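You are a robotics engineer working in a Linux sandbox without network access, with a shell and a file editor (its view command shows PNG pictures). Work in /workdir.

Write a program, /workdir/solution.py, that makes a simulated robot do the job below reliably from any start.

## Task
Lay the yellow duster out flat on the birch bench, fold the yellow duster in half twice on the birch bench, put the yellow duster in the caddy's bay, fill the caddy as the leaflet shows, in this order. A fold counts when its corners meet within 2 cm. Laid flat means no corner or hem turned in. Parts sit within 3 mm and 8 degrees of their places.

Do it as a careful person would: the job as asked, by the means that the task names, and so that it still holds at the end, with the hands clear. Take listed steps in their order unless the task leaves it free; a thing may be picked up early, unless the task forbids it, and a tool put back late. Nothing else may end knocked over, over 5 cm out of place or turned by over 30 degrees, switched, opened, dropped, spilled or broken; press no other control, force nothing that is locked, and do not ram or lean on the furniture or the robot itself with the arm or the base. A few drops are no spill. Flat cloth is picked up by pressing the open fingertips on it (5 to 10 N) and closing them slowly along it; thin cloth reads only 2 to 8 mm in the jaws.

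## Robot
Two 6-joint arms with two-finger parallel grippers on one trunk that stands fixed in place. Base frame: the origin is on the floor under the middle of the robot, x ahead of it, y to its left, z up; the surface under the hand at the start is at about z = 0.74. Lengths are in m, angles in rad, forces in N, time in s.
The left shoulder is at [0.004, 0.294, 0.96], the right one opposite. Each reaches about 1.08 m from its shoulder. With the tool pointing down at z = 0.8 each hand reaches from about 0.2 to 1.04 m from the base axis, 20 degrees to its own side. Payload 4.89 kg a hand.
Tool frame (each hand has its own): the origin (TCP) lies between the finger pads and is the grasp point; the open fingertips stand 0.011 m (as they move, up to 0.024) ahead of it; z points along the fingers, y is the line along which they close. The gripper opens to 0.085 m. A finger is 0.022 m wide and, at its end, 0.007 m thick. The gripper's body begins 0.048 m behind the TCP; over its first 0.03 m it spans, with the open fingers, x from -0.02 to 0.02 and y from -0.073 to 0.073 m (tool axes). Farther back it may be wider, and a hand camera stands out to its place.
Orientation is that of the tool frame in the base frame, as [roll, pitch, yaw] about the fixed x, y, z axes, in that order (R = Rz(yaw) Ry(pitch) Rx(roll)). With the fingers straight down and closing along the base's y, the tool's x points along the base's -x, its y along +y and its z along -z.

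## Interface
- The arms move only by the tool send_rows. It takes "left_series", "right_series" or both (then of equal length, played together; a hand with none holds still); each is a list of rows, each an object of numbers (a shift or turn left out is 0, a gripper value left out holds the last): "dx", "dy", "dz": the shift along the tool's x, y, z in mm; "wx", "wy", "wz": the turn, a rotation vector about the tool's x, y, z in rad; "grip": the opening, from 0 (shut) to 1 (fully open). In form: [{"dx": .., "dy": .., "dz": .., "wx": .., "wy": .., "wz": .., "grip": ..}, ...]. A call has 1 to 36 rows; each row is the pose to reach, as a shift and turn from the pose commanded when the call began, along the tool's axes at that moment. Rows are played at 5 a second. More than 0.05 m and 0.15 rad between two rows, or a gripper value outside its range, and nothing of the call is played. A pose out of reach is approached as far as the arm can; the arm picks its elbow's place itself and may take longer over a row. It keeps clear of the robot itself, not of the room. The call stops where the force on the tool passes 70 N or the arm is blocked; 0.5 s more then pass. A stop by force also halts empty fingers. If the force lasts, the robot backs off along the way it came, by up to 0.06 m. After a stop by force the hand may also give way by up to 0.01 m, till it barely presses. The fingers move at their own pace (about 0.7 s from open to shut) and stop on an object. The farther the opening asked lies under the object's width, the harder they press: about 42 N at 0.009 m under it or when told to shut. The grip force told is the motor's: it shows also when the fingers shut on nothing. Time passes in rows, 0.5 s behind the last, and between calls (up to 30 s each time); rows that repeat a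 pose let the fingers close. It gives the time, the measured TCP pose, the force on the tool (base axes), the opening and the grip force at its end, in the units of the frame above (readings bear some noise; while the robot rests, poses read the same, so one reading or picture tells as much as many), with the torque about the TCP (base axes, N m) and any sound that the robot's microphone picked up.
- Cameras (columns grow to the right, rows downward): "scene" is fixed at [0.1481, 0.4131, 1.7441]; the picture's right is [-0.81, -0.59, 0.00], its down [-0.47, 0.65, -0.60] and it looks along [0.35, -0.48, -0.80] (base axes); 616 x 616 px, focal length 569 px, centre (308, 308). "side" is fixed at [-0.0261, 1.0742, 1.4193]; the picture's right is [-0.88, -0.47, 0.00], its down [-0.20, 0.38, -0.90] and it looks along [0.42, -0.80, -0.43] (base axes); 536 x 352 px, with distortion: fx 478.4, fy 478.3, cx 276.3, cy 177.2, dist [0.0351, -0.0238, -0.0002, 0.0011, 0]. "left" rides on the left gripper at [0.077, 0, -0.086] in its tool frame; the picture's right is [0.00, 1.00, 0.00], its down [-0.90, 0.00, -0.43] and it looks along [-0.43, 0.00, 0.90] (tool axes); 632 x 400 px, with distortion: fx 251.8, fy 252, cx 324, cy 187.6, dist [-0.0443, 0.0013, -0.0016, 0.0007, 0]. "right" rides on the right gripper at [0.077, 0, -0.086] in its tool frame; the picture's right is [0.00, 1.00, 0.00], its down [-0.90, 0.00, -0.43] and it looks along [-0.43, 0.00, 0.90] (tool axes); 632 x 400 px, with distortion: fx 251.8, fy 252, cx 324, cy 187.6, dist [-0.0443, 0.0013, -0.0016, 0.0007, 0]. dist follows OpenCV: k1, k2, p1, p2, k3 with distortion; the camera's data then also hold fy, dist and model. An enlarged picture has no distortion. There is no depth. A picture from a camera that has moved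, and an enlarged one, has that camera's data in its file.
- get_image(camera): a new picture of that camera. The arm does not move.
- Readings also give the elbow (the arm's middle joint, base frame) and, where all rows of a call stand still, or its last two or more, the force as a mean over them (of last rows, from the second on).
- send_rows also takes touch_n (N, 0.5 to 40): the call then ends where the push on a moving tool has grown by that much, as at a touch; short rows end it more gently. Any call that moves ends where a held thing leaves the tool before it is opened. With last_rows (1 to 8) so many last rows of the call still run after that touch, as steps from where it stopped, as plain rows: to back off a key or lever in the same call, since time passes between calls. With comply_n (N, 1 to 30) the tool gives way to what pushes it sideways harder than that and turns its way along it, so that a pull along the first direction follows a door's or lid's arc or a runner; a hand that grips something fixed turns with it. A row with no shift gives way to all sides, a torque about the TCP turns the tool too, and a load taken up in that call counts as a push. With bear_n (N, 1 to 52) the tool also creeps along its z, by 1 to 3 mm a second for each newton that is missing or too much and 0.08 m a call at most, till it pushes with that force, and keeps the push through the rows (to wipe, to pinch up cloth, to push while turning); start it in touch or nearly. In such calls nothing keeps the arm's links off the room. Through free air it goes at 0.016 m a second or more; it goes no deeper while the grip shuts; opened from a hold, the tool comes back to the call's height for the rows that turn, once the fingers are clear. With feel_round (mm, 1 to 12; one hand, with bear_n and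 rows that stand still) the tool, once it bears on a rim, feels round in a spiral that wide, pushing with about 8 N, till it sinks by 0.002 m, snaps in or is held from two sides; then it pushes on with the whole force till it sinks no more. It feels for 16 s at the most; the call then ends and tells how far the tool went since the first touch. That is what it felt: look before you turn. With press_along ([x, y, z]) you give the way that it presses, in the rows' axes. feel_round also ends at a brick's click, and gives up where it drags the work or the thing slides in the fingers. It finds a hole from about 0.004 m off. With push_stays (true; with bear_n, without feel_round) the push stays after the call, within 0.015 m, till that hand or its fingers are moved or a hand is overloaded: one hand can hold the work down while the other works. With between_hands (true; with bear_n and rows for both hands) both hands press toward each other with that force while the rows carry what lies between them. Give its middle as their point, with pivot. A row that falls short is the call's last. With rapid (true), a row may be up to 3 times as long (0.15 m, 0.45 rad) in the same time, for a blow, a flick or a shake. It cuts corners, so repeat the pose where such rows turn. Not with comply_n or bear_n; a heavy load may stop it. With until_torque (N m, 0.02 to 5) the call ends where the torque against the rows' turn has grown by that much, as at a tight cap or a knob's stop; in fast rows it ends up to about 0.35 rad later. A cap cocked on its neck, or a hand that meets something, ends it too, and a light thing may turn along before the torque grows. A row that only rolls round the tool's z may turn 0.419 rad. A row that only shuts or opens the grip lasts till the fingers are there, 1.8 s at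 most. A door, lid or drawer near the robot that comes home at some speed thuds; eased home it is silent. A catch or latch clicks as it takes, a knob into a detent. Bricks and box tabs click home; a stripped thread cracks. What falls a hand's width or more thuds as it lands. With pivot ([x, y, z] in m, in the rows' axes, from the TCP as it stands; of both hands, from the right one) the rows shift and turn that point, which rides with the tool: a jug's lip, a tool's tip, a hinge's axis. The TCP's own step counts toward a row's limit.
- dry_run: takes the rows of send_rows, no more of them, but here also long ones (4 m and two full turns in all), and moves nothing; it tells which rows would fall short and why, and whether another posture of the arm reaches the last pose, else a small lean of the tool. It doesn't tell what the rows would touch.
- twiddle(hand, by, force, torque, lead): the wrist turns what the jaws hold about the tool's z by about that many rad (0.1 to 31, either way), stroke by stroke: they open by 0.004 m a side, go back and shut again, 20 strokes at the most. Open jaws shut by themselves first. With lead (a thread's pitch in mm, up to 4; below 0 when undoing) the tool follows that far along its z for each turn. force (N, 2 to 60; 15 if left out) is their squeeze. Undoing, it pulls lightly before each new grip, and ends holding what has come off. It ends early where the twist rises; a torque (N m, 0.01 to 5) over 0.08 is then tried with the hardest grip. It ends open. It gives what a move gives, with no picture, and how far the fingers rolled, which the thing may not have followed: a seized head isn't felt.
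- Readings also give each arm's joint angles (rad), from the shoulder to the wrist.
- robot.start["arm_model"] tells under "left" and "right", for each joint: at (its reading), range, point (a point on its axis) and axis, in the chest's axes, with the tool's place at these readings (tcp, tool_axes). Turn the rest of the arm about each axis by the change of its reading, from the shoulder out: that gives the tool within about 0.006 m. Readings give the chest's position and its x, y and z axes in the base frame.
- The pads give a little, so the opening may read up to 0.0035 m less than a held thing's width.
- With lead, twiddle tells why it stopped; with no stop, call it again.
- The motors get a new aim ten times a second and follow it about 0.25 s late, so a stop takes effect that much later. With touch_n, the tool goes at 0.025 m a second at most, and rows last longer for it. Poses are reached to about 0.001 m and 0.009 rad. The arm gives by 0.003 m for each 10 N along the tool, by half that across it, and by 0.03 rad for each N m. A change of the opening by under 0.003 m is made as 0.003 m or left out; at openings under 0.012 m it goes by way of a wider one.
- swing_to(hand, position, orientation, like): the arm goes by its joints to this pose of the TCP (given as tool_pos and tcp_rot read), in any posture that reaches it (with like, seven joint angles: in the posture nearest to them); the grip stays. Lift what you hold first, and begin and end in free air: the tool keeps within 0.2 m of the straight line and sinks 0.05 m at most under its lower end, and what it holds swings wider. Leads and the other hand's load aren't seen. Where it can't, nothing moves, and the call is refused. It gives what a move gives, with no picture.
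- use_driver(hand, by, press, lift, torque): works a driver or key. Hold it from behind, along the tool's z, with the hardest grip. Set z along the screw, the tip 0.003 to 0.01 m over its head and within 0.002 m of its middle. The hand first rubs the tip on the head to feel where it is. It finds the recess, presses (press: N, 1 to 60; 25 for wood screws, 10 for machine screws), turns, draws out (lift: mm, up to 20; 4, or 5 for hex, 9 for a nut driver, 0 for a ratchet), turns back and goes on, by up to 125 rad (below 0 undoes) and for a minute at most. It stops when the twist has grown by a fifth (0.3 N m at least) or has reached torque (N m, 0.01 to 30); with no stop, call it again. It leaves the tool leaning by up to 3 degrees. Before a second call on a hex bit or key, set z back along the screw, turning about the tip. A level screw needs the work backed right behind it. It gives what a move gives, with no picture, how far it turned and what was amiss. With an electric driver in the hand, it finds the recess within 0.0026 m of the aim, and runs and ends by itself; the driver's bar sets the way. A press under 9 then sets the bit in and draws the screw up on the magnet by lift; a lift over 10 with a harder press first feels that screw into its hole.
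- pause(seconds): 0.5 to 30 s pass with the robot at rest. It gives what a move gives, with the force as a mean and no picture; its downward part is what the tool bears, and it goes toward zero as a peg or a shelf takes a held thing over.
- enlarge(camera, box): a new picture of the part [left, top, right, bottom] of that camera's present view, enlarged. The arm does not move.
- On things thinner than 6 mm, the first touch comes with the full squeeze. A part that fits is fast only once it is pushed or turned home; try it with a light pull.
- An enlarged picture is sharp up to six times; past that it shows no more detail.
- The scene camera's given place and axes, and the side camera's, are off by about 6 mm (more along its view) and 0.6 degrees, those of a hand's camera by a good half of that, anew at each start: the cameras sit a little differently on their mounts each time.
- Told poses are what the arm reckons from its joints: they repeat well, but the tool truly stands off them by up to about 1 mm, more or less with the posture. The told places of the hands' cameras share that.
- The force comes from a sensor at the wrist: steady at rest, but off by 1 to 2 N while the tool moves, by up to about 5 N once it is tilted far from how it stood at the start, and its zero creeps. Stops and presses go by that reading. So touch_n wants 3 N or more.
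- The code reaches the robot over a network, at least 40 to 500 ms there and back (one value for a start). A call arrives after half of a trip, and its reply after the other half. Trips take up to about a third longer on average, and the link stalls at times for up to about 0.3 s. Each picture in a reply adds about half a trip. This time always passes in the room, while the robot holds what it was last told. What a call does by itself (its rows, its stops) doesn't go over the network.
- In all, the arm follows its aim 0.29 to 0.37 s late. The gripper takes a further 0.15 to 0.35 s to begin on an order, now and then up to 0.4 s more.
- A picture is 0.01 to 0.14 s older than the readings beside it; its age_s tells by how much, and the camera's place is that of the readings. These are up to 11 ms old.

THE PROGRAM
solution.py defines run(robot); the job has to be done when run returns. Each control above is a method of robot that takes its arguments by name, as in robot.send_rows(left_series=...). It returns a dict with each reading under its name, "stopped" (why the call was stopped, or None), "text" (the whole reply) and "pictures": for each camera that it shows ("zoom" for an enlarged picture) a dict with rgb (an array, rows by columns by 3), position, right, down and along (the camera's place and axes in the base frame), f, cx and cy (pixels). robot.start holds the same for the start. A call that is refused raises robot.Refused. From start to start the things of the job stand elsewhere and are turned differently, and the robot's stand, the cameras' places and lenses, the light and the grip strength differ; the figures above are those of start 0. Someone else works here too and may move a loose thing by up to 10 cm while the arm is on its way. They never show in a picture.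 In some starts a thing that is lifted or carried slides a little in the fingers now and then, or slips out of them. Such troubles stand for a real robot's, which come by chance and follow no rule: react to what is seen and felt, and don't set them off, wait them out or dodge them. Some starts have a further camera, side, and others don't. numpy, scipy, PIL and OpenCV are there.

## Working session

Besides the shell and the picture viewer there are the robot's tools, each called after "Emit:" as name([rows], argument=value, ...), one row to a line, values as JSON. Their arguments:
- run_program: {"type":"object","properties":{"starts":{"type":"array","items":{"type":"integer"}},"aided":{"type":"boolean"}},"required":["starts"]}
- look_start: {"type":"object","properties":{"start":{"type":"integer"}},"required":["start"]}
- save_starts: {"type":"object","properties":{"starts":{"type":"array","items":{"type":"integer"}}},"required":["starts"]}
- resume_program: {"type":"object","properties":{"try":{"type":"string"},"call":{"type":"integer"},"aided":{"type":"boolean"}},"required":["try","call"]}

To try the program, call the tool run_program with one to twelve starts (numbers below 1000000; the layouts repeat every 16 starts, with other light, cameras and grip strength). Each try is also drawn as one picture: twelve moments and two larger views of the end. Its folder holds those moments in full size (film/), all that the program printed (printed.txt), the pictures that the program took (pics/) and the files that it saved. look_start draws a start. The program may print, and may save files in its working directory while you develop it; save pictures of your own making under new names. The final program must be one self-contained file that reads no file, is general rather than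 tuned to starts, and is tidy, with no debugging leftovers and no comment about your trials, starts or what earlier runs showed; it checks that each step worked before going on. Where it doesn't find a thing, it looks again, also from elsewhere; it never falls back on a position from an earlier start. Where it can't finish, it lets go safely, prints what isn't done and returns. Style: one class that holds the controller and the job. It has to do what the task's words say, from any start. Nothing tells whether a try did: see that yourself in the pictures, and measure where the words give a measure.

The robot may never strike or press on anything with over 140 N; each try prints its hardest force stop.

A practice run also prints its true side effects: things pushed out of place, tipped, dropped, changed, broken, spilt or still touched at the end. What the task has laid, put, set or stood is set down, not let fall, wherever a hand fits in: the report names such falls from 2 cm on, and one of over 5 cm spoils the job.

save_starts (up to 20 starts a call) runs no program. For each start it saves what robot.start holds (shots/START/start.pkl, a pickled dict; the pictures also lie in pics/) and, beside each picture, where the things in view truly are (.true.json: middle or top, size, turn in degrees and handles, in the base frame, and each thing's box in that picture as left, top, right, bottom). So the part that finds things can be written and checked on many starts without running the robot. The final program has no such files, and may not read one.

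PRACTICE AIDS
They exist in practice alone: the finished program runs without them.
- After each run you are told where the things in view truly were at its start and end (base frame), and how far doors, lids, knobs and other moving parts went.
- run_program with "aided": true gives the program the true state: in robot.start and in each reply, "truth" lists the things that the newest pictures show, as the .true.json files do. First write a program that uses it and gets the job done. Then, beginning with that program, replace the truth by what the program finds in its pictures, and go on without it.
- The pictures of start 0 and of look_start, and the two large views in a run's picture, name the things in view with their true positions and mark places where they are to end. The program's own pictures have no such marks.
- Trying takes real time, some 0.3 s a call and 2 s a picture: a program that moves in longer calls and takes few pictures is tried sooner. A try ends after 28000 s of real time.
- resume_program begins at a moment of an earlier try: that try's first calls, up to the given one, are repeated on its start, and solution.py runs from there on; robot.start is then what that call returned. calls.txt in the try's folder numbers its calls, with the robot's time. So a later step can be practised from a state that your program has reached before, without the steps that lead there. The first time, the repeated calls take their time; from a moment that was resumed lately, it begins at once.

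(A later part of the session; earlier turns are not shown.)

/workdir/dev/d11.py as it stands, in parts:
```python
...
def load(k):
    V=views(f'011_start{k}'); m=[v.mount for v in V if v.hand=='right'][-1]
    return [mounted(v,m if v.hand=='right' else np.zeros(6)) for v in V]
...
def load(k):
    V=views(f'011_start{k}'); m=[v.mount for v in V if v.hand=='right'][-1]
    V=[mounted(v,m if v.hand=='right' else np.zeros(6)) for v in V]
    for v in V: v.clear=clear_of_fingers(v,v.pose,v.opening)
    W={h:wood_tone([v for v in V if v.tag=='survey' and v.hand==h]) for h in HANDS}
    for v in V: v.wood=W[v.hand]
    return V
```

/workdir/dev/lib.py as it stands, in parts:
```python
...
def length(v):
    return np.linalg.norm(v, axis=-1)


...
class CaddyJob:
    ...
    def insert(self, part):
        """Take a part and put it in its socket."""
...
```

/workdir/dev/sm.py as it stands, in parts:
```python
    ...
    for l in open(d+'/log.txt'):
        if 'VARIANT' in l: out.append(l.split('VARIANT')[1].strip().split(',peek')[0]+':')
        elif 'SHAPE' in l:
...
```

```bash
cd /workdir/dev; cat src/00_head.py src/10_geom.py src/35_duster.py; cat devlib.py e19.py
```

```text
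"""Lay out and fold a duster, put it in a caddy, and fill the caddy with bottles, jars and brushes.

A hand's pose is the vector [x, y, z, yaw, lean x, lean y]: the tool points down, is turned by
yaw about the vertical (at 0 its camera is on the robot's side) and then leans so that the
fingers point along the horizontal vector 'lean', by that vector's length in rad.
"""
import collections
import functools
import itertools
import re
from types import SimpleNamespace

import cv2
import numpy as np
from scipy import ndimage, optimize, spatial
from scipy.spatial.transform import Rotation

BENCH = 0.74                       # height of the bench top
BENCH_SIZE = (0.81, 1.31)
SHELF = (0.6, 0.55)                # its front edge, behind and above the front edge of the bench
HANDS = ("left", "right")
OPEN = 0.085
DOWN = np.diag([-1.0, 1.0, -1.0])
UP = np.array([0.0, 0.0, 1.0])


# ---------------------------------------------------------------- geometry

def unit(v):
    v = np.asarray(v, float)
    return v / np.maximum(np.linalg.norm(v, axis=-1, keepdims=True), 1e-12)


def length(v):
    return np.linalg.norm(v, axis=-1)


def wrap(angle):
    return (angle + np.pi) % (2 * np.pi) - np.pi


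def heading(v):
    v = np.asarray(v)
    return np.arctan2(v[..., 1], v[..., 0])


def way(angle):
    """The horizontal unit vector with this heading."""
    return np.stack([np.cos(angle), np.sin(angle)], -1)


def across(v):
    """A horizontal vector turned a quarter turn to the left."""
    v = np.asarray(v)
    return np.stack([-v[..., 1], v[..., 0]], -1)


def turned(v, angle):
    v = np.asarray(v, float)
    return v * np.cos(angle) + across(v) * np.sin(angle)


def at_height(xy, z):
    xy = np.asarray(xy, float)[..., :2]
    return np.concatenate([xy, np.broadcast_to(np.asarray(z, float)[..., None], xy.shape[:-1] + (1,))], -1)


def box_round(middle, half):
    """The corners of an upright box."""
    return middle + np.array(list(itertools.product((-1, 1), repeat=3))) * half


def pose_of(place, yaw=0.0, lean=(0.0, 0.0)):
    return np.array([*place, yaw, *lean], float)


def raised(pose, by, along=UP):
    return pose + np.concatenate([by * along, np.zeros(3)])


def axes_of(pose):
    """The tool's axes (as columns) at a pose, or at each of many."""
    pose = np.asarray(pose, float)
    flat = pose.reshape(-1, 6)
    swing = Rotation.from_rotvec(np.stack([flat[:, 5], -flat[:, 4], 0 * flat[:, 4]], 1))
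    twist = Rotation.from_rotvec(flat[:, 3:4] * UP)
    return ((swing * twist).as_matrix() @ DOWN).reshape(pose.shape[:-1] + (3, 3))


def lean_along(direction):
    return unit(direction[:2]) * np.arccos(np.clip(-direction[2], -1, 1))


def pose_from(place, axes):
    lean = lean_along(axes[:, 2])
    twist = Rotation.from_rotvec([-lean[1], lean[0], 0]).as_matrix() @ axes @ DOWN
    return pose_of(place, heading(twist[:, 0]), lean)


def tip_reach(opening):
    """How far the fingertips stand ahead of the TCP at this opening."""
    return np.sqrt(0.0575 ** 2 - (opening / 2 - 0.0055) ** 2) - 0.033


def tip_pose(tip, yaw, lean, opening):
    """The pose that has the middle of the fingertips at this place."""
    pose = pose_of(tip, yaw, lean)
    pose[:3] -= tip_reach(opening) * axes_of(pose)[:, 2]
    return pose


def hand_balls(opening):
    """Balls (x, y, z, radius in the tool frame) that cover the gripper and its camera."""
    half, tip = opening / 2, tip_reach(opening)
    balls = [(0, 0, -0.092, 0.040), (0, 0, -0.125, 0.042), (0.05, 0, -0.112, 0.018)]
    balls += [(0.082 + dx, dy, -0.098 + dx * 0.48, 0.019) for dx in (-0.011, 0.011) for dy in (-0.011, 0.011)]
    for side in (-1, 1):
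        balls += [(x, side * (half + 0.0037), tip - z, 0.0037)
                  for x in (-0.0075, 0, 0.0075) for z in (0.0037, 0.010, 0.017, 0.025, 0.033)]
        balls += [(x, side * (half + y), tip - z, r) for x in (-0.007, 0.007)
                  for y, z, r in ((0.006, 0.030, 0.006), (0.009, 0.039, 0.008), (0.018, 0.048, 0.009),
                                  (0.024, 0.058, 0.008))]
        balls += [(0, side * (0.045 + half * 0.35), -0.062, 0.016), (0, side * (0.012 + half / 2), -0.058, 0.02)]
    return np.array(balls)


def arm_balls(shoulder, poses):
    """Balls that cover the arm at each pose, their radii, and how far each pose is within reach.

    The arm is solved in the posture that it starts in, with the elbow up.
    """
    side = np.sign(shoulder[1])
    axes = axes_of(poses)
    along = axes[:, :, 2]
    wrist = poses[:, :3] - 0.242 * along
    span = length(wrist[:, :2] - shoulder[:2])
    pan = heading(wrist[:, :2] - shoulder[:2]) + side * np.arcsin(np.minimum(0.134 / span, 1))
    ahead = at_height(way(pan), 0.0)
    inward = -side * np.cross(UP, ahead)
    link = unit(np.cross(along, -side * inward))
    knuckle = wrist - 0.1 * link
    out, up = np.sum((knuckle - shoulder) * ahead, 1), knuckle[:, 2] - shoulder[2]
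    reach = np.hypot(out, up)
    rise = np.arctan2(up, out) + np.arccos(np.clip((0.425 ** 2 + reach ** 2 - 0.392 ** 2) / (0.85 * reach), -1, 1))
    elbow = shoulder + 0.425 * (np.cos(rise)[:, None] * ahead + np.sin(rise)[:, None] * UP)
    forearm_end = knuckle - 0.134 * inward
    roll = np.arctan2(np.sum(np.cross(link, axes[:, :, 0]) * along, 1), -np.sum(link * axes[:, :, 0], 1))
    within = np.min([0.812 - reach, reach - 0.162 + 0.65 * np.minimum(up, 0), out - 0.07, span - 0.19,
                     knuckle[:, 0] - 0.11, (2.98 - np.abs(roll)) * 0.1], 0)
    capsules = [(shoulder + 0.04 * inward, shoulder + 0.16 * inward, 0.062, 3),
                (shoulder + 0.138 * inward, elbow + 0.138 * inward, 0.052, 8),
                (elbow + 0.15 * inward, elbow + 0.02 * inward, 0.06, 3),
                (elbow + 0.007 * inward, forearm_end + 0.007 * inward, 0.041, 10),
                (forearm_end - 0.013 * inward, knuckle, 0.042, 5),
                (knuckle - 0.02 * link, wrist, 0.042, 4),
                (wrist - 0.02 * along, wrist + 0.09 * along, 0.043, 4)]
    centres = np.stack([a + (b - a) * t for a, b, _, n in capsules for t in np.linspace(0, 1, n)], 1)
    return centres, np.array([r for _, _, r, n in capsules for _ in range(n)]), within


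def box_gap(points, centre, yaw, half):
    """Distance of points from a box that is turned about the vertical."""
    offset = points - centre
    local = np.concatenate([turned(offset[..., :2], -yaw), offset[..., 2:]], -1)
    beyond = np.abs(local) - half
    return length(np.maximum(beyond, 0)) + np.minimum(beyond.max(-1), 0)


def hull_gap(points, faces):
    """Distance of points from a convex body, by the planes of its faces."""
    return (points @ faces[:, :3].T + faces[:, 3]).max(-1)


def cylinder_gap(points, foot, axis, height, radius):
    offset = points - foot
    up = offset @ axis
    beyond = np.stack([length(offset - up[..., None] * axis) - radius, np.abs(up - height / 2) - height / 2], -1)
    return length(np.maximum(beyond, 0)) + np.minimum(beyond.max(-1), 0)


# ---------------------------------------------------------------- the duster

DUSTER = 0.275                     # its side
PINCH = 0.04                       # the opening from which the fingers pinch it up
STRIDE = 0.002                     # between the points of its outline

# How it looks after each step: the range of the share of its area that shows, of its short and of its long sides,
# and how much of a corner may be missing.
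LOOKS = [((0.96, 1.05), (0.26, 0.285), (0.26, 0.285), 0.0105),
         ((0.475, 0.515), (0.128, 0.145), (0.265, 0.287), 0.012),
         ((0.165, 0.28), (0.09, 0.15), (0.125, 0.155), 0.022),
         ((0.21, 0.285), (0.11, 0.152), (0.125, 0.156), 0.016)]

# A way to take it: from which opening, towing it how far, pressing how hard, from which height, and whether for a fold.
Grip = collections.namedtuple("Grip", "opening tow force height folding", defaults=(PINCH, (0.0, 0.0), 7, 0.005, False))
SPREADING = Grip()


def duster_cover(view, grid, floor):
    """From 0 to 1: how surely the duster covers each cell of a map of the bench in a view."""
    rgb = sample(view.rgb, project(view, at_height(grid, floor + 0.001)))
    tone = tones(cv2.GaussianBlur(rgb.astype(np.float32), (0, 0), 0.8))
    yellow = tone[..., 2] - tone[..., 1]
    wood = np.percentile(yellow[(rgb.max(-1) > 50) & (tone[..., 1] > 0.1)], 20)
    return np.clip((yellow - wood - 0.1) / 0.4, 0, 1) * (tone[..., 1] > 0) * (rgb.max(-1) > 12)


def trace_duster(views, grid, floor):
    """The duster's outline (anticlockwise), its thickness just inside each point of that, and its map of heights."""
    step = grid[1, 0, 0] - grid[0, 0, 0]
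    cover = np.mean([duster_cover(view, grid, floor) for view in views], 0)
    mask = largest_patch(ndimage.binary_opening(cover > 0.5))
    heights, agreement = height_map(views, grid, floor + np.concatenate([np.arange(-2, 12), np.arange(12, 56, 1.5)]) / 1000)
    heights = np.where(agreement > 0.15, heights - floor, 0.02)
    contours = cv2.findContours(np.uint8(mask), cv2.RETR_EXTERNAL, cv2.CHAIN_APPROX_NONE)[0]
    cells = ndimage.gaussian_filter1d(max(contours, key=len)[:, 0, ::-1] * 1.0, 1.5, axis=0, mode="wrap")
    if np.sum(across(cells) * np.roll(cells, -1, 0)) < 0:
        cells = cells[::-1]
    run = np.concatenate([[0], np.cumsum(length(np.diff(cells, axis=0)))])
    cells = np.stack([np.interp(np.arange(0, run[-1], STRIDE / step), run, column) for column in cells.T], 1)
    inward = way(corner_angles(cells, 0.012)[1])
    thickness = np.median([ndimage.map_coordinates(heights, (cells + inward * depth / step).T, order=0)
                           for depth in (0.005, 0.008, 0.011)], 0)
    outline = grid[0, 0] + cells * step
    corners = four_corners(outline)
    tips = outline[length(outline[:, None] - corners).argmin(0)]
    sides = length(corners - np.roll(corners, 1, 0)).reshape(2, 2).T
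    return SimpleNamespace(outline=outline, thickness=thickness, share=mask.sum() * (step / DUSTER) ** 2, corners=corners, tips=tips,
                           sides=sides[np.argsort(sides.sum(1))], gap=length(tips - corners).max(),
                           skew=np.subtract(*length(tips[:2] - tips[2:])), cells=grid[mask], heights=heights[mask])


def corner_angles(outline, span=0.022):
    """The inner angle at each point of an outline, and the heading that halves it."""
    count = round(span / STRIDE)
    ahead, behind = (heading(np.roll(outline, shift, 0) - outline) for shift in (-count, count))
    angles = (behind - ahead) % (2 * np.pi)
    return angles, ahead + angles / 2


def find_hems(duster):
    """Sides of the outline to take the duster by, the most promising first: a score and their first and last point's numbers.

    Its right side is preferred. Laying it down by that turns it a quarter turn, so that one hem after the other is turned out.
    """
    outline, count = duster.outline, len(duster.outline)
    angles = corner_angles(outline)[0]
    thin = ndimage.uniform_filter1d(np.clip((0.007 - duster.thickness) / 0.004, 0, 1), 21, mode="wrap")
    worth = 0.04 * np.exp(-(np.maximum(angles - 1.6, 0) / 0.6) ** 2) * (1 + thin)
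    ends = {*np.flatnonzero((angles == ndimage.minimum_filter1d(angles, 15, mode="wrap")) & (angles < 2.6)), *np.flatnonzero(angles < 3.3)[::12]}
    hems = []
    for first, last in itertools.permutations(ends, 2):
        span = outline[last] - outline[first]
        if 0.12 < length(span) < 1.08 * DUSTER and -0.9 < heading(span) < 2.75:
            side = outline.take(np.arange(first, first + (last - first) % count), 0, mode="wrap")
            bulge = np.max((outline[first] - side) @ across(unit(span)))
            hems.append((length(span) - 1.5 * bulge - 0.1 * max(abs(heading(span)), 0.3) + worth[first] + worth[last], first, last))
    chosen = []
    for score, *pair in sorted(hems, reverse=True):
        if all(length(outline[pair] - outline[others]).max() > 0.025 for _, *others in chosen):
            chosen.append((score, *pair))
    return chosen


def four_corners(outline):
    """Where the sides of a four-sided outline meet, anticlockwise."""
    slant = np.radians(cv2.minAreaRect(np.float32(outline))[2]) + np.pi / 4
    tips = np.argmax(outline @ way(slant + np.arange(4) * np.pi / 2).T, 0)
    sides = []
    for first, last in zip(tips, np.roll(tips, -1)):
        count = max((last - first) % len(outline), 4)
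        points = outline.take(np.arange(first + count // 8, first + count - count // 8), 0, mode="wrap")
        along, place = cv2.fitLine(np.float32(points * 1000), cv2.DIST_L1, 0, 0.01, 0.001).reshape(2, 2)
        sides.append([*across(along), -across(along) @ place / 1000])
    meetings = np.cross(np.roll(sides, 1, 0), sides)
    return meetings[:, :2] / (meetings[:, 2:] + 1e-9)


import pickle, time
np.set_printoptions(precision=4,suppress=True,linewidth=200)
class Spy:
    "wraps the robot: logs calls, keeps the truth"
    def __init__(s,robot):
        s._r=robot; s.start=robot.start; s.Refused=robot.Refused; s.truth=robot.start.get('truth'); s.n=0; s.f=open('log.txt','a',buffering=1); s.t=0
    def __getattr__(s,k):
        f=getattr(s._r,k)
        def g(**kw):
            r=f(**kw); s.n+=1; s.t=r.get('time_s',s.t)
            if r.get('truth'): s.truth=r['truth']
            odd=[l[:170] for l in r['text'].split('\n') if not l.startswith(('left_','right_','chest','time_s','left joints','right joints','taken','stops so far')) and ' times; it has' not in l]
            if odd and 'changed by as much' not in odd[0] and 'every row' not in odd[0]: s.log('   !',k,odd)
            return r
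        return g
    def log(s,*a): print(f'[{s.n} {s.t:.0f}]',*a,file=s.f)
    def thing(s,n):
        t=[t for t in (s.truth or []) if n in t['name']]
        return t[0] if t else None
class Dev(CaddyJob):
    V={}
    def __init__(s,robot,origin=None,call=0):
        spy=Spy(robot); now=dict(robot.start)
        if origin:
            spy.start=pickle.load(open('/workdir/runs/%s/start.pkl'%origin,'rb'))
        else: pickle.dump(dict(robot.start),open('start.pkl','wb'))
        super().__init__(spy); s.k=0; s.log=s.robot.log; s.tag=''
        if origin:
            s.reading.update(now); s.aim={h:s.measured(h) for h in HANDS}; s.opening={h:s.width(h) for h in HANDS}
            import glob
            V=[pickle.load(open(f,'rb')) for f in sorted(glob.glob('/workdir/runs/%s/view*.pkl'%origin))]
            s.restore([v for v in V if v['call']<=call][-1]['state'])
    def restore(s,S):
        s.corner,s.caddy,s.board,s.wood,s.mount=S['corner'],S['caddy'],S['board'],S['wood'],S['mounts']
        s.blocks={k:spatial.ConvexHull(p) for k,p in S['blocks'].items()}
        s.duster,s.spine=S.get('duster'),S.get('spine')
        for p,q in zip(s.parts,S['parts']): p.foot,p.axis,p.seated=q
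    def look(s,hand,at=None):
        v=super().look(hand,at); s.k+=1; v.hand,v.pose,v.opening=hand,s.measured(hand),s.width(hand)
        d={k:x for k,x in vars(v).items() if isinstance(x,(np.ndarray,tuple,str,float)) and (k=='rgb' or np.size(x)<100)}; d['state']=dict(duster=s.duster,spine=s.spine,corner=s.corner,caddy=s.caddy,board=s.board,blocks={k:h.points for k,h in s.blocks.items()},wood=s.wood,mounts=s.mount,parts=[(p.foot,p.axis,p.seated) for p in s.parts])
        d['rgb']=cv2.imencode('.png',v.rgb)[1]; d['truth']=s.robot.truth; d['call']=s.robot.n; d['tag']=s.tag; d['mount']=s.mount[hand]
        pickle.dump(d,open('view%03d.pkl'%s.k,'wb')); return v
    def cl(s,tag=''):
        t=s.robot.thing('duster')
        if t: s.log(tag,'duster',t['own_corners'],t['lies_open'],t['top_z'])
    def st(s,h,tag=''): s.log(tag,h,s.measured(h),'err',(s.measured(h)-s.aim[h])[:3]*1000,'F',s.force(h),'w',s.width(h))
    def note(s,**k):
        pickle.dump(k,open('note%03d.pkl'%s.k,'wb'))
    def film(s,tag):
        if getattr(s,'filming',False):
            for c in ('side','scene'):
                if c in s.robot.start['pictures']:
                    cv2.imwrite('film%03d_%s.jpg'%(s.robot.n,tag),s.robot.get_image(camera=c)['pictures'][c]['rgb'][...,::-1]); break
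    def peek(s,name):
        if not getattr(s,'peeking',False): return
        tag=s.tag; s.tag='p'+name+tag
        for h in HANDS if name!='laid' else ('left',): s.look(h)
        s.tag=tag; t=s.robot.thing('duster')
        if not t: return
        c=np.array(t['own_corners'])
        s.log('PEEK',name,' '.join('%s %s'%(h[0],(length(c-s.tips(h))*1000).round(0)) for h in HANDS),'z',((c[:,2]-BENCH)*1000).round(0))
    def true_room(s):
        T=s.robot.thing; b=np.array(T('bench')['top'][:2]); s.corner=b-np.array(BENCH_SIZE)/2
        c=T('finishing caddy'); bay=np.array(T('bay')['top']); s.caddy=np.array([*c['centre'][:2],heading(bay-c['centre'])-np.pi/2])
        P=s.corner+np.array([[0.48,1.16],[0.47,1.2],[0.43,1.25],[0.35,1.28],[0.32,1.26],[0.29,1.23],[0.28,1.17],[0.35,1.09],[0.41,1.08],[0.45,1.08]])
        s.blocks={'shirt':spatial.ConvexHull(np.vstack([at_height(P,BENCH-0.05),at_height(P,BENCH+0.04),at_height((P+P.mean(0))/2,BENCH+0.08)]))}
        l=T('leaflet')
        if l:
            y=np.radians(l['yaw'])+np.pi/2; c=np.array(l['centre'][:2])
            s.blocks['leaflet']=spatial.ConvexHull([at_height(c+turned((x,w),y),z) for w in(-.21,.21) for x,z in((-.097,BENCH-.05),(-.097,BENCH+.005),(.097,BENCH-.05),(.097,1.005),(.07,1.005))])
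    def true_part(s,p):
        n={'white':'clear'}.get(p.paint,p.paint); T=[t for t in (s.robot.truth or []) if n in t['name'] and t['name'].split()[-1] in('bottle','jar','brush')]
        if not T: return None
        return T[0] if p.foot is None else min(T,key=lambda t:length(np.array(t['centre'])-p.foot))
    def ptext(s,p):
        if p.foot is None: return p.paint[:4]+' NONE'
        t=s.true_part(p); e=(p.foot+p.axis*p.kind.height/2-t['centre'])*1000 if t else np.zeros(3)
        return '%s %.2f e%.1f,%.1f,%.1f t%.0f/%s'%(p.paint[:4],getattr(p,'fit',0),*e,np.degrees(np.arccos(p.axis[2])),t and t['tilt'])
    def parts_log(s,n): s.log('parts',n,s.board,' | '.join(s.ptext(p) for p in s.parts if not p.seated))
    def part_log(s,p,f): s.log('inspect',f,s.ptext(p),p.foot)
    def true_stage(s):
        t=s.robot.thing('duster')
        if not t: return None
        c=np.array(t['own_corners']); d=length(c[:,None]-c[None])
        half=min(max(d[0,1],d[2,3]),max(d[0,3],d[1,2])); inb=s.in_bay(np.array(t['centre'][:2]))
        return SimpleNamespace(open=t['lies_open'],half=half,quarter=d.max(),top=t['top_z'],bay=inb,cz=c[:,2].max())
    def shape_log(s,d,steps):
        T=s.true_stage(); s.peeking=s.V.get('peek',0) and steps>=2
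        pickle.dump((s.tag,steps,s.robot.thing('duster'),d),open('shape_%s.pkl'%s.tag,'wb'))
        s.log('SHAPE',s.tag,'stage',steps,'area %.3f'%d.share,'sides',(d.sides.ravel()*1000).round().astype(int),'gap %.0f skew %.0f'%(d.gap*1000,d.skew*1000),'h90 %.0f'%(1000*np.percentile(d.heights,90)),
              'TRUE',T and 'open %.2f half %.0f quarter %.0f top %.0f cz %.0f bay %d'%(T.open,T.half*1000,T.quarter*1000,(T.top-BENCH)*1000,(T.cz-BENCH)*1000,T.bay))
        return s.robot.t>s.V.get('limit',1e9)+(100 if steps>=2 else 0)
def shot_dev(robot,k):
    import json,glob
    j=Dev.__new__(Dev); spy=Spy(robot); now=dict(robot.start); spy.start=pickle.load(open(f'/workdir/shots/{k}/start.pkl','rb'))
    CaddyJob.__init__(j,spy); j.k=0; j.log=spy.log; j.tag=''; j.reading.update(now); j.aim={h:j.measured(h) for h in HANDS}; j.opening={h:j.width(h) for h in HANDS}
    T={}
    for f in glob.glob(f'/workdir/shots/{k}/pics/*.true.json'):
        J=json.load(open(f)); J=J if isinstance(J,list) else [v for v in J.values() if isinstance(v,list)][0]
        for t in J: T[t['name']]=t
    spy.truth=list(T.values()); j.true_room(); j.duster=j.corner+(.2,.93); return j
def aided_dev(robot):
    j=Dev(robot); j.true_room(); j.duster=j.corner+(.2,.93); return j
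def pop_variant():
    import os,fcntl
    with open('/workdir/dev/queue.txt','r+') as f:
        fcntl.flock(f,fcntl.LOCK_EX); L=f.read().split('\n'); f.seek(0); f.truncate(); f.write('\n'.join(L[1:])); return L[0]
def which_shot(robot):
    return next(k for k in range(16) if np.allclose(pickle.load(open(f'/workdir/shots/{k}/start.pkl','rb'))['pictures']['left']['position'],robot.start['pictures']['left']['position'],atol=3e-4))
def run(robot):
    line=pop_variant(); j=Dev(robot); j.V=eval('dict(%s)'%line); j.log('VARIANT',line)
    try:
        j.survey(); j.find_parts(); j.log('surveyed')
        j.log('RESULT',j.do_duster())
    except Exception as e:
        import traceback; j.log('ERR',traceback.format_exc())
```

```bash
cd /workdir/dev; python3 - <<'E'
s=open('sm.py').read()
s=s.replace("""        if 'VARIANT' in l:""","""        if 'DRY' in l or 'would fall short' in l:
            if 'DRY' in l: out.append('dry')
        elif 'VARIANT' in l:""")
open('sm.py','w').write(s)
E
python3 sm.py 45 40 | cut -c1-900; grep -h -A2 DRY /workdir/runs/045_start117/log.txt | head -12 | cut -c1-400
```

```text
112 tilt=0.0,op=60,tow=30: #0:.29 E #1:.41 dry E #2:.77 dry*2 E #3:.95[.956 g18 k-5] dry*209 E #4:.72 E (9,2,9,2) #5:.92 [374 676] RESULT 0

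113 tilt=0.0,op=60,tow=30: #0:.28 E #1:.72 E #2:.78 E #3:.95[.953 g14 k-18] t*2 #4:.98[.975 g9 k-16]/S1 t #5:.99[.990 g10 k-9]/S1 t #6:.99[.991 g10 k-6]/S1 F #7:.50[h20 g3]/S2 dry*261 F #8:.28[h20 q25 t15 g23] E (6,0,6,0) #9:.46 dry*82 E #10:.60 [604 640] RESULT 0

114 tilt=0.3,op=60,tow=40: #0:.28 dry*12 E #1:.24 dry*7 E #2:.28 E (5,6,3,6) #3:.26 E #4:.74 E #5:.69 dry*2 E #6:.80 E #7:.81 E #8:.94[.937 g6 k8] t*2 #9:.96[.962 g3 k6]/S1 t #10:.96[.964 g3 k5]/S1 [282 636] RESULT 1

115 tilt=0.3,op=60,tow=40: #0:.25 dry*19 E (9,7,9,2) #1:.54 E #2:.59 E #3:.54 E #4:.53 E #5:.91 E #6:.91 E #7:.97[.973 g7 k-5]/S1 t*2 #8:.97[.976 g4 k-1]/S1 [247 633] RESULT 1

116 tilt=0.15,op=50,tow=40: #0:.23 E #1:.73 E #2:.97[.976 g7 k7]/S1 t*2 #3:.97[.975 g3 k4]/S1 F #4:.50[h8 g4]/S2 dry*464 F #5:.27[h10 q24 t20 g14] dry*78 E #6:.27 [719 700] RESULT 0

117 tilt=0.15,op=50,tow=40: #0:.29 E (8,2,8,2) #1:.94[.940 g11 k-15] t*2 #2:.98[.972 g5 k-5]/S1 t #3:.98[.976 g5 k-4]/S1 F !right hand out of reach, approached as f #4:.51[h7 g8]/S2 F (8,3,7,3) #5:.28[h19 q36 t26 g18] E #6:.42 E #7:.57 E #8:.70 E #9:.67 E !row 6 (left hand): the held t (13,15,13,15) !row 4 (left hand): the held t (13,15,13,15) !row 5 (left hand): the held t (13,14,13,15) !row 9 (right hand): the held  #10:.50 [283 700] RESULT 0

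118 tilt=0.3,op=60,tow=40: #0:.31 E #1:.88 E #2:.84 E #3:.83 E !row 6 (right hand): the held  (4,7,2,0) #4:.83 E #5:.96[.948 g8 k-3] t*2 #6:.98[.974 g4 k1]/S1 F #7:.50[h5 g3]/S2 dry*8 F #8:.27[h9 q27 t16 g9] E (0,6,0,3) #9:.30 [268 662] RESULT 0

119 tilt=0.0,op=60,tow=30: #0:.32 E (10,2,10,2) #1:.87 E #2:.93 E #3:.99[.983 g4 k1]/S1 t*2 #4:.98[.980 g5 k1]/S1 F #5:.53[h4 g3]/S2 F #6:.27[h13 q24 t22 g12]/S3 F #7:.32[h39 q147 t45 g39] E (6,10,2,10) (8,8)*2 #8:.32[h36 g31] E #9:.51 [267 644] RESULT 0

120 tilt=0.3,op=60,tow=40: #0:.27 E #1:.55 E #2:.61 E #3:.96[.963 g8 k6]/S1 t*2 #4:.98[.981 g5 k7]/S1 t #5:.99[.985 g4 k3]/S1 F #6:.51[h13 g3]/S2 dry*255 F #7:.26[h22 q25 t19 g7]/S3 F (2,3,1,3) #8:.25[h23 q27 t24 g11]/S3 F #9:.27[h30 q42 t35 g18] [494 671] RESULT 0

121 tilt=0.15,op=50,tow=40: #0:.27 E #1:.66 E #2:.71 E #3:.72 E #4:.98[.980 g12 k-3] t*2 #5:.98[.979 g7 k4]/S1 F #6:.49[h8 g7]/S2 F (7,6,6,3) #7:.26[h19 q29 t27 g13]/S3 F #8:.27[h9 q38 t33 g12] E #9:.32[h32 q141 t29 g91] [254 632] RESULT 0

122 tilt=0.0,op=60,tow=30: #0:.29 E #1:.55 E #2:.59 dry*52 E #3:.72 E !row 5 (right hand): the held  (8,5,2,0) #4:.85 E #5:.96[.959 g17 k19] t*2 #6:.98[.971 g12 k12] E #7:.98[.980 g10 k-10]/S1 t*2 #8:.98[.978 g6 k-8]/S1 t #9:.98[.986 g7 k-6]/S1 t #10:.95[.956 g22 k-27] [311 626] RESULT 0

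123 tilt=0.15,op=50,tow=40: #0:.25 E #1:.30 E #2:.34 E #3:.57 E #4:.83 dry*77 E #5:.97[.971 g13 k-10] t*2 #6:.97[.973 g6 k1]/S1 F #7:.52[h5 g2]/S2 F #8:.26[h8 q17 t13 g3]/S3 F (0,0,0,0) #9:.27[h11 q15 t16 g5]/S3 F (8,0,3,0) #10:.26[h9 q16 t17 g5]/S3 [340 748] RESULT 3
```

```bash
cd /workdir/dev; cat t40.py; for s in 113 116 117 118 119 120 121 123; do echo == $s; python3 - <<E
import pickle,glob,numpy as np,sys
sys.path.insert(0,'.')
np.set_printoptions(precision=0,suppress=True,linewidth=200)
from lib import *
fs=sorted(glob.glob('/workdir/runs/045_start$s/shape_it*.pkl'),key=lambda f:int(f.split('_it')[1][:-4]))
for f in fs:
    tag,steps,t,d=pickle.load(open(f,'rb'))
    c=np.array(t['own_corners']); D=length(c[:,None]-c[None])
    if min(max(D[0,1],D[2,3]),max(D[0,3],D[1,2]))<0.04:
        print(tag,steps,' '.join('%4.0f,%4.0f,%2.0f |'%tuple((p-[c[0,0],c[0,1],0.74])*1000) for p in c), 'sides',d.sides.ravel()*1000,'top %.0f'%((t['top_z']-.74)*1000))
E
done; python3 -c "
import pickle
print(pickle.load(open('/workdir/runs/045_start123/shape_it8.pkl','rb'))[2])"
```

```text
import pickle,glob,sys,numpy as np
from lib import *
np.set_printoptions(precision=1,suppress=True,linewidth=200)
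def dus(v):
    t=[t for t in v['truth'] or [] if 'duster' in t['name']]; return t[0] if t else None
for run in sys.argv[1:]:
    print(run)
    for f in sorted(glob.glob(f'/workdir/runs/{run}/view*.pkl')):
        v=pickle.load(open(f,'rb')); t=dus(v)
        if t:
            c=np.array(t['own_corners']); m=np.array(t['centre']); 
            u=unit(c.mean(0)[:2]-m[:2]); a=heading(u)-np.pi/4
            q=turned(c[:,:2]-c.mean(0)[:2],-a)*1000
            print(v['tag'],v['hand'],v['call'],'a %.2f'%a,q.tolist().__repr__()[:0],' '.join('(%.0f,%.0f,%.0f)'%(*p,(z-.74)*1000) for p,z in zip(q,c[:,2])),'r %.0f'%(length(c.mean(0)[:2]-m[:2])*1000),'max %.0f'%(length(c[:,None]-c).max()*1000))
== 113
it7 2    0,   0, 1 |   18, 263, 7 |    5, 276,14 |    3,   1, 5 | sides [137. 137. 275. 275.] top 14
it8 0    0,   0, 2 |   10,  -1, 9 |   -1, -17,15 |    6,   2, 0 | sides [142. 138. 136. 159.] top 15
== 116
it4 2    0,   0, 2 |    2,   3, 1 |    0, 275, 1 |    4, 275, 8 | sides [134. 138. 271. 276.] top 11
it5 0    0,   0, 1 |   -3,   4, 3 |   -4,  24, 3 |    1,  19,10 | sides [139. 141. 157. 131.] top 20
== 117
it4 2    0,   0, 6 |    3,-275, 6 |    5,-277, 1 |    0,  -5, 1 | sides [135. 139. 272. 282.] top 13
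it5 0    0,   0, 1 |    3, -17, 8 |  -14, -33, 4 |  -17, -18, 3 | sides [150. 139. 137. 153.] top 26
== 118
it7 2    0,   0, 4 |    1,-268, 7 |   -1,-269, 6 |   -2,   4, 2 | sides [138. 136. 276. 271.] top 9
it8 0    0,   0, 9 |    2,  -1, 1 |  -18,   6, 1 |  -20,  14, 4 | sides [136. 139. 131. 156.] top 16
== 119
it5 2    0,   0, 1 |    0, 271, 1 |    0, 272, 2 |    2,  -3, 2 | sides [136. 137. 274. 276.] top 8
it6 3    0,   0, 1 |   17,  13, 2 |   20,  14, 1 |    9,   9, 4 | sides [144. 134. 149. 141.] top 22
it7 0    0,   0, 6 |   28,  26, 1 |   51, 138,12 |   66, 128,10 | sides [203. 123. 129. 213.] top 45
it8 0    0,   0, 1 |  -16,  24, 1 | -180, 154, 5 | -146, 165, 3 | sides [127. 142. 169. 263.] top 29
== 120
it6 2    0,   0, 4 |    4, -10,12 |    2,-280, 2 |    0,-274, 1 | sides [136. 136. 273. 276.] top 12
it7 3    0,   0, 2 |   22,   4,14 |   22,  -7, 1 |   21,  -5, 1 | sides [137. 134. 129. 149.] top 19
it8 3    0,   0, 6 |   21,   5,14 |    9, -15, 1 |    8, -11, 1 | sides [123. 128. 149. 132.] top 24
it9 0    0,   0,14 |   28,   7,22 |    2, -23, 9 |    4, -23,12 | sides [130. 156. 147. 143.] top 35
== 121
it6 2    0,   0, 1 |    3,  -4, 5 |    4,-280, 1 |   -2,-275, 1 | sides [136. 134. 278. 276.] top 11
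it7 3    0,   0, 2 |   27,  10, 4 |    9,   3, 4 |    3,  -2, 3 | sides [144. 135. 145. 141.] top 27
it8 0    0,   0,32 |   13,  22,10 |    7,  15, 9 |    0,  -5,33 | sides [142. 139. 150. 153.] top 33
it9 0    0,   0, 1 |   12,  30, 1 |   82, -66, 1 |   97, -83, 2 | sides [108. 189. 264. 154.] top 29
== 123
it7 2    0,   0, 3 |    3,-270, 2 |   -2,-271, 1 |   -2,   4, 1 | sides [135. 135. 274. 274.] top 10
it8 3    0,   0, 1 |   -5, -16, 4 |   -7,  -8, 3 |   -8,  -2, 1 | sides [139. 137. 136. 144.] top 13
it9 3    0,   0, 1 |    5,  -9, 5 |   -6,  -8, 3 |   -8,  -2, 2 | sides [138. 138. 137. 143.] top 16
it10 3    0,   0, 1 |    7,  -5, 5 |   -7,  -9, 4 |   -9,  -3, 2 | sides [134. 140. 135. 142.] top 17
{'name': 'yellow duster', 'centre': [0.403, 0.24, 0.743], 'corners': [[0.33, 0.301, 0.741], [0.346, 0.158, 0.741], [0.48, 0.179, 0.741], [0.463, 0.313, 0.75]], 'top_z': 0.753, 'own_corners': [[0.338, 0.303, 0.741], [0.333, 0.287, 0.744], [0.331, 0.295, 0.743], [0.33, 0.301, 0.741]], 'lies_open': 0.26}
```

```bash
cd /workdir/runs; for s in 113 117 119 123; do echo == $s; ls -l --time-style=+%T 045_start$s/view*.pkl | awk 'NR%12==1{printf "%s:%s ", $7, $6}' | sed 's/045_start[0-9]*\/view//g;s/.pkl//g'; echo; done; head -5 045_start119/calls.txt | cut -c1-200; ls 045_start119 | grep -v view | head -30; grep -h DRY 045_start116/log.txt | sed 's/^\[[0-9 ]*\]//' | cut -c1-220 | sort | uniq -c | sort -rn | head -8
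```

```text
== 113
001:00:34:46 013:00:36:36 025:00:42:38 037:00:53:36 049:00:57:21 061:01:02:36 073:01:20:09 085:01:40:47 
== 117
001:00:33:13 013:00:35:30 025:00:43:54 037:00:47:47 049:00:56:25 061:01:08:01 073:01:21:12 085:01:37:59 
== 119
001:00:33:13 013:00:35:21 025:00:44:15 037:00:54:37 049:01:00:46 061:01:06:52 073:01:16:39 085:01:38:49 
== 123
001:00:34:55 013:00:36:48 025:00:46:02 037:01:00:36 049:01:14:34 061:01:21:05 073:01:27:27 085:01:41:10 
1 3.0 s send_rows
2 3.0 s get_image
3 3.1 s get_image
4 5.0 s send_rows
5 5.1 s get_image
calls.txt
film
film.png
log.txt
note021.pkl
note027.pkl
note033.pkl
note045.pkl
note051.pkl
note062.pkl
note073.pkl
note079.pkl
pics
printed.txt
shape_it0.pkl
shape_it1.pkl
shape_it2.pkl
shape_it3.pkl
shape_it4.pkl
shape_it5.pkl
shape_it6.pkl
shape_it7.pkl
shape_it8.pkl
shape_it9.pkl
solution.py
start.pkl
    132  DRY right hand would fall short: row 3, 4, 5, 6, 7 (row 3: joint 6 at its end (1 is at the shoulder); short by 0.056 m and 0.803 rad; another posture of the arm reaches the last pose)
    132  DRY right hand would fall short: row 3, 4, 5, 6, 7 (row 3: joint 6 at its end (1 is at the shoulder); short by 0.053 m and 0.768 rad; another posture of the arm reaches the last pose)
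     60  DRY right hand would fall short: row 3, 4, 5, 6, 7, 8 (row 3: joint 6 at its end (1 is at the shoulder); short by 0.056 m and 0.803 rad; another posture of the arm reaches the last pose)
     60  DRY right hand would fall short: row 3, 4, 5, 6, 7, 8 (row 3: joint 6 at its end (1 is at the shoulder); short by 0.053 m and 0.768 rad; another posture of the arm reaches the last pose)
     57  DRY right hand would fall short: row 3, 4, 5, 6, 7 (row 3: joint 6 at its end (1 is at the shoulder); short by 0.049 m and 0.698 rad; another posture of the arm reaches the last pose)
     16  DRY right hand would fall short: row 3, 4, 5, 6, 7, 8 (row 3: joint 6 at its end (1 is at the shoulder); short by 0.049 m and 0.698 rad; another posture of the arm reaches the last pose)
      4  DRY right hand would fall short: row 12, 13, 14, 15, 16, 17 (row 12: joint 3 at its end (1 is at the shoulder); short by 0.012 m and 1.99 rad; another posture of the arm reaches the last pose)
      4  DRY right hand would fall short: row 11, 12, 13, 14, 15, 16 (row 11: joint 3 at its end (1 is at the shoulder); short by 0.012 m and 1.99 rad; another posture of the arm reaches the last pose)
```

```bash
cd /workdir/runs; python3 - <<'E'
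import pickle,glob,os,re
for run in ['045_start119','045_start123']:
    T={int(l.split()[0]):float(l.split()[1]) for l in open(run+'/calls.txt') if l.split()[0].isdigit()}
    last=None; out=[]
    for f in sorted(glob.glob(run+'/view*.pkl')):
        v=pickle.load(open(f,'rb')); w=os.path.getmtime(f); t=T[v['call']]
        if last: out.append('%s:%.0f/%.0f'%(v['tag'],t-last[1],w-last[0]))
        last=(w,t)
    print(run,' '.join(out))
E
nproc; uptime; cat 045_start123/printed.txt | head
```

```text
045_start119 :0/1 :2/7 :0/1 :3/6 :3/7 :3/8 :5/11 :7/19 :9/27 :5/14 :7/18 :4/8 :3/7 :3/7 it0:11/25 it0:0/2 it0:3/7 it0:3/7 it0:3/6 it0:3/6 it1:62/453 it1:0/2 it1:2/6 it1:3/6 it1:3/6 it1:3/5 it2:47/302 it2:0/2 it2:2/6 it2:3/6 it2:3/7 it2:3/6 it3:46/268 it3:0/2 it3:3/6 it3:3/6 it3:3/6 it3:3/6 it4:32/115 it4:0/1 it4:2/5 it4:3/7 it4:3/6 it4:3/6 it5:37/205 it5:0/2 it5:2/6 it5:3/6 it5:3/6 it5:3/7 ppinchit5:18/137 ppinchit5:0/7 phangit5:5/67 phangit5:0/3 plaidit5:5/71 it6:14/52 it6:0/1 it6:3/6 it6:3/5 it6:3/5 it6:3/6 ppinchit6:49/386 ppinchit6:0/3 phangit6:4/62 phangit6:0/3 plaidit6:3/52 it7:14/49 it7:0/2 it7:3/6 it7:3/7 it7:3/6 it7:3/6 it8:78/905 it8:0/1 it8:3/6 it8:3/6 it8:3/6 it8:3/7 it9:56/373 it9:0/1 it9:2/5 it9:3/7 it9:3/6 it9:3/6
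045_start123 :0/3 :3/9 :0/2 :3/6 :3/8 :4/7 :6/12 :7/14 :10/19 :5/11 :8/13 :5/9 :3/7 :4/7 it0:11/25 it0:0/2 it0:3/7 it0:3/6 it0:3/7 it0:3/7 it1:54/470 it1:0/2 it1:3/6 it1:3/6 it1:3/6 it1:3/7 it2:48/391 it2:0/2 it2:3/6 it2:3/7 it2:3/6 it2:3/7 it3:54/422 it3:0/2 it3:3/8 it3:3/8 it3:3/8 it3:3/6 it4:48/312 it4:0/2 it4:3/6 it4:3/7 it4:3/6 it4:3/6 it5:78/470 it5:0/3 it5:3/6 it5:3/9 it5:3/7 it5:3/7 it6:34/122 it6:0/2 it6:3/5 it6:3/6 it6:3/7 it6:3/7 it7:41/215 it7:0/2 it7:3/6 it7:3/6 it7:3/6 it7:3/7 ppinchit7:19/122 ppinchit7:0/10 phangit7:6/76 phangit7:0/6 plaidit7:5/84 it8:15/52 it8:0/2 it8:4/6 it8:3/6 it8:3/5 it8:3/6 it9:62/376 it9:0/2 it9:3/6 it9:3/7 it9:3/6 it9:3/6 it10:62/389 it10:0/2 it10:4/7 it10:3/8 it10:3/7 it10:3/6
2
 01:47:18 up 12:33,  0 users,  load average: 0.13, 0.09, 0.09
```

```bash
cd /workdir/dev; ls; cat src/27_room.py; sed -n 1,25p src/30_caddy.py; python3 - <<'E'
import pickle,glob,numpy as np,cv2
np.set_printoptions(precision=1,suppress=True)
for d in sorted(glob.glob('/workdir/runs/045_*')):
    fs=sorted(glob.glob(d+'/view*.pkl')); V=[pickle.load(open(f,'rb')) for f in fs[:8]]
    b=[t for v in V for t in v['truth'] or [] if 'bench' in t['name']][0]
    print(d[-3:],(V[-1]['state']['corner']-(np.array(b['top'][:2])-[.405,.655]))*1000,b.get('yaw'),b['top'],b.get('size'))
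a=[cv2.resize(cv2.imread('/workdir/shots/%d/pics/000_scene.png'%k),(600,600)) for k in (3,7)]
cv2.imwrite('/workdir/v/a.png',np.hstack(a))
E
```

```text
base.py
build.sh
cal6.py
chk_ik.py
cl0.py
col.py
d11.py
d6.pkl
devlib.py
dv.py
e1.py
e10.py
e11.py
e12.py
e13.py
e14.py
e15.py
e16.py
e17.py
e18.py
e19.py
e2.py
e3.py
e4.py
e5.py
e6.py
e7.py
e8.py
e9.py
ed.py
feat1.pkl
lg.sh
lib.py
log.txt
m1.py
m2.py
old_60_cloth.txt
p1.py
p2.py
p3.py
p4.py
p5.py
p6.py
p7.py
p8.py
probe_all.pkl
quarter.pkl
queue.txt
r1.py
r2.py
r3.py
r4.py
room.py
s1.py
sm.py
src
src_bak1
src_bak2
src_bak3
src_bak4
start.pkl
t1.py
t10.py
t11.py
t12.py
t13.py
t14.py
t15.py
t16.py
t17.py
t18.py
t19.py
t2.py
t20.py
t21.py
t22.py
t23.py
t24.py
t3.py
t30.py
t31.py
t32.py
t33.py
t34.py
t4.py
t40.py
t41.py
t42.py
t43.py
t44.py
t45.py
t5.py
t6.py
t7.py
t8.py
t9.py
tones.pkl
v1.py
vc.py
vf.py
vl.py
vl2.py
vs.py
vz.py


# ---------------------------------------------------------------- the room

BOARD_TOP = 0.75
BOARD_HALF = (0.135, 0.1)
HOLDER = ((0.105, 0.0), (0.016, 0.05, 0.032))      # the brushes' holder on the board: middle and half size
LEAFLET = (0.193, 0.42, 0.265)                     # it leans back from its front edge


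def find_corner(views):
    """The bench's near right corner, by the steps in tone along its front edge and its two ends."""
    def steps(places, normal):
        found = []
        for view in views:
            inner, outer = (project(view, at_height(places + side * np.array(normal), BENCH)) for side in (0.005, -0.005))
            seen = (sample(view.clear, inner) == 255) & (sample(view.clear, outer) == 255)
            step = (tones(sample(view.rgb, inner)) - tones(sample(view.rgb, outer))) @ (1, 0, 3)
            found.append(np.where(seen, np.clip(step, -0.25, 0.25), np.nan))
        return ndimage.gaussian_filter1d(average(np.concatenate(found, 1), 1), 2.5)

    front = plan_grid((0.15, -0.55), (0.5, 0.55), 0.002)
    x = front[np.argmax(steps(front[:, ::3], (1, 0))), 0, 0]
    end = plan_grid((x + 0.02, -0.85), (x + 0.45, -0.45), 0.002).swapaxes(0, 1)[:, ::3]
    return np.array([x, end[np.argmax(steps(end, (0, 1)) + steps(end + (0, BENCH_SIZE[1]), (0, -1))), 0, 1]])


def find_rectangle(views, grid, paint, half, depth=1.0):
    """The pose (x, y, yaw) at which a rectangle's rim, from its front edge to some depth, fits a paint best, and how well."""
    share = np.float32(paint_map(views, grid, paint) - 0.5)
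    cells = plan_grid((-80, -80), (81, 81), 1) * (grid[1, 0, 0] - grid[0, 0, 0])
    fits = []
    for yaw in np.radians(np.arange(-36, 37, 1.5)):
        local = turned(cells, -yaw)
        beyond = (np.abs(local) - half).max(-1)
        kernel = np.float32(-np.tanh(beyond / 0.002) * (np.abs(beyond) < 0.015) * (local[..., 0] < depth - half[0]))
        scores = 2 * cv2.filter2D(share, -1, kernel, borderType=cv2.BORDER_CONSTANT) / np.abs(kernel).sum()
        fits.append((np.array([*grid[np.unravel_index(np.argmax(scores), scores.shape)][:2], yaw]), scores.max()))
    return max(fits, key=lambda fit: fit[1])


def find_leaflet(views, corner):
    """A hull round the standing leaflet, or None."""
    deep, wide, high = LEAFLET
    grid = at_height(plan_grid(corner + (0.2, 0.05), corner + (0.75, 1.25), 0.003), BENCH + 0.002)
    pose, fit = find_rectangle(views, grid, "white", (deep / 2, wide / 2), 0.015)
    profile = ((-deep / 2, -0.05), (-deep / 2, 0.005), (deep / 2 - 0.03, high), (deep / 2, high), (deep / 2, -0.05))
    points = [at_height(pose[:2] + turned((x, y), pose[2]), BENCH + z) for x, z in profile for y in (-wide / 2, wide / 2)]
    return spatial.ConvexHull(points) if fit > 0.6 else None


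def find_shirt(views, corner):
    """A hull round the heaped shirt, or None."""
    grid = plan_grid(corner, corner + BENCH_SIZE, 0.004)
    cells = grid[largest_patch(ndimage.binary_opening(paint_map(views, at_height(grid, BENCH + 0.015), "shirt") > 0.6))]
    if len(cells) < 700:
        return None
    rim = cells[np.argmax(cells @ way(np.arange(12) * np.pi / 6).T, 0)]
    points = [at_height(rim, BENCH - 0.05), at_height(rim, BENCH + 0.04), at_height((rim + rim.mean(0)) / 2, BENCH + 0.08)]
    return spatial.ConvexHull(np.vstack(points))


def largest_patch(mask):
    labels, count = ndimage.label(mask)
    return ndimage.binary_fill_holes(labels == 1 + np.argmax(np.bincount(labels.ravel())[1:])) if count else mask


# ---------------------------------------------------------------- the caddy

# The caddy's frame: origin in its middle, y from the sockets toward the bay.
CADDY_TOP = 0.769
CADDY_HALF = (0.100, 0.165)
BAY_MIDDLE = (0.0, 0.067)
BAY_HALF = (0.094, 0.092)
BAY_FLOOR = 0.747
SOCKET_FLOOR = 0.747
DOT_RADIUS = 0.0054
# The coloured dot before each socket, and how its tones differ from the wood's.
DOTS = {"pine": ((-0.076, -0.077), (-0.02, -0.06, 0.55)),
        "cherry": ((-0.038, -0.077), (-0.15, 0.36, 0.10)),
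        "mahogany": ((0.0, -0.077), (-0.38, 0.62, -0.38)),
        "walnut": ((0.038, -0.077), (-0.45, 0.05, -0.20)),
        "ebony": ((0.076, -0.077), (-0.80, -0.26, -0.38)),
        "clear": ((-0.048, -0.151), (0.42, -0.22, -0.35)),
        "dark": ((0.0, -0.151), (-0.28, -0.55, -0.15)),
        "gilt": ((0.048, -0.151), (-0.15, 0.04, -0.90))}
DOT_PLACES = np.array([place for place, _ in DOTS.values()])
DOT_TONES = np.array([tone for _, tone in DOTS.values()])


112 [-6.  5.] 90.0 [0.685, 0.07, 0.74] [1.31, 0.81]
113 [-6. -3.] 90.0 [0.785, 0.07, 0.74] [1.31, 0.81]
114 [-2.  7.] 90.0 [0.685, 0.07, 0.74] [1.31, 0.81]
115 [-10.  11.] 90.0 [0.785, 0.07, 0.74] [1.31, 0.81]
116 [-4.  5.] 90.0 [0.785, 0.02, 0.74] [1.31, 0.81]
117 [-2. -1.] 90.0 [0.785, 0.07, 0.74] [1.31, 0.81]
118 [-6.  3.] 90.0 [0.685, 0.07, 0.74] [1.31, 0.81]
119 [-10.   1.] 90.0 [0.735, 0.07, 0.74] [1.31, 0.81]
120 [-6.  5.] 90.0 [0.735, -0.03, 0.74] [1.31, 0.81]
121 [-4. 13.] 90.0 [0.785, 0.07, 0.74] [1.31, 0.81]
122 [-4.  5.] 90.0 [0.685, 0.02, 0.74] [1.31, 0.81]
123 [0. 3.] 90.0 [0.685, 0.07, 0.74] [1.31, 0.81]
```

View /workdir/v/a.png

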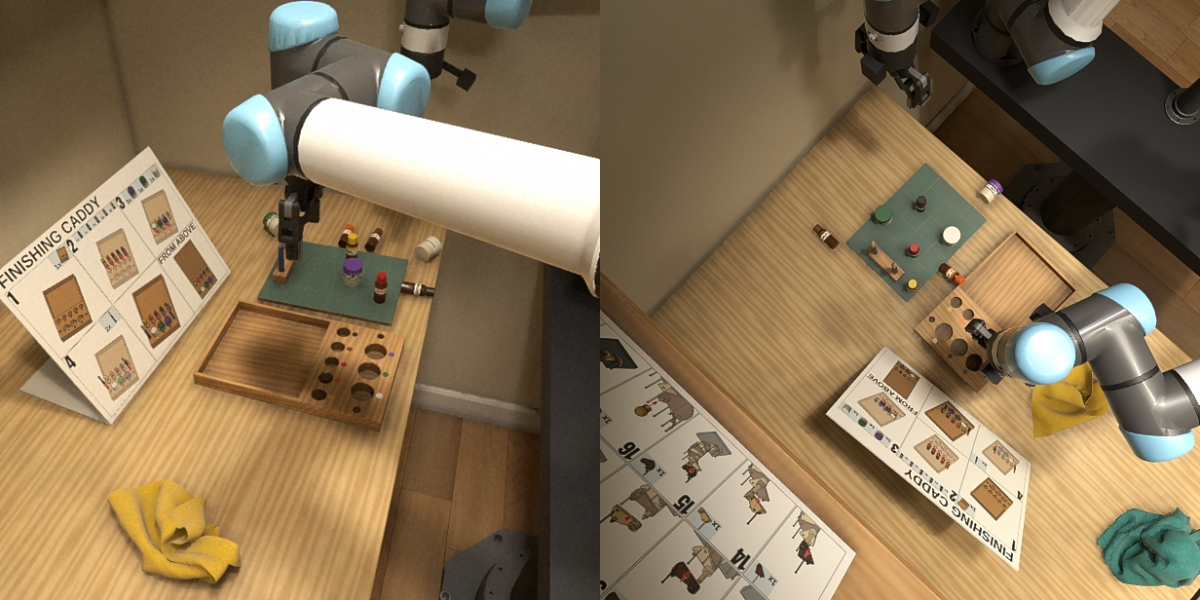

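```bash
cd /workdir/dev; python3 - <<'E'
import pickle,glob,numpy as np,cv2
ims=[]
for s in (112,116,120,121):
    v=pickle.load(open('/workdir/runs/045_start%d/view001.pkl'%s,'rb')); ims.append(cv2.imdecode(v['rgb'],1))
cv2.imwrite('/workdir/v/a.png',np.vstack([np.hstack(ims[:2]),np.hstack(ims[2:])]))
import json
for k in range(16):
    T={}
    for f in glob.glob(f'/workdir/shots/{k}/pics/*.true.json'):
        J=json.load(open(f)); J=J if isinstance(J,list) else [v for v in J.values() if isinstance(v,list)][0]
        for t in J: T[t['name']]=t
    c=np.array(T['birch bench']['top'][:2])-[.405,.655] if 'birch bench' in T else None
    sh=[t for n,t in T.items() if 'shirt' in n]
    print(k,c.round(2),sh and (np.array(sh[0]['corners'])[:,:2]-c).round(2).tolist(),[n for n in T if not any(w in n for w in('bottle','jar','brush','duster','caddy','bench','leaflet','socket','bay','shirt'))])
E
```

```text
0 [ 0.28 -0.58] [] ['stain board']
1 [ 0.38 -0.58] [] ['stain board']
2 [ 0.28 -0.58] [] ['stain board']
3 [ 0.38 -0.58] [] ['stain board']
4 [ 0.38 -0.64] [] ['stain board']
5 [ 0.38 -0.58] [] ['stain board']
6 [ 0.28 -0.58] [] ['stain board']
7 [ 0.33 -0.58] [] ['stain board']
8 [ 0.33 -0.68] [] ['stain board']
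9 [ 0.38 -0.58] [] ['stain board']
10 [ 0.28 -0.64] [] ['stain board']
11 [ 0.28 -0.58] [] ['stain board']
12 [ 0.38 -0.64] [] ['stain board']
13 [ 0.33 -0.64] [] ['stain board']
14 [ 0.38 -0.64] [] ['stain board']
15 [ 0.33 -0.58] [] ['stain board']
```

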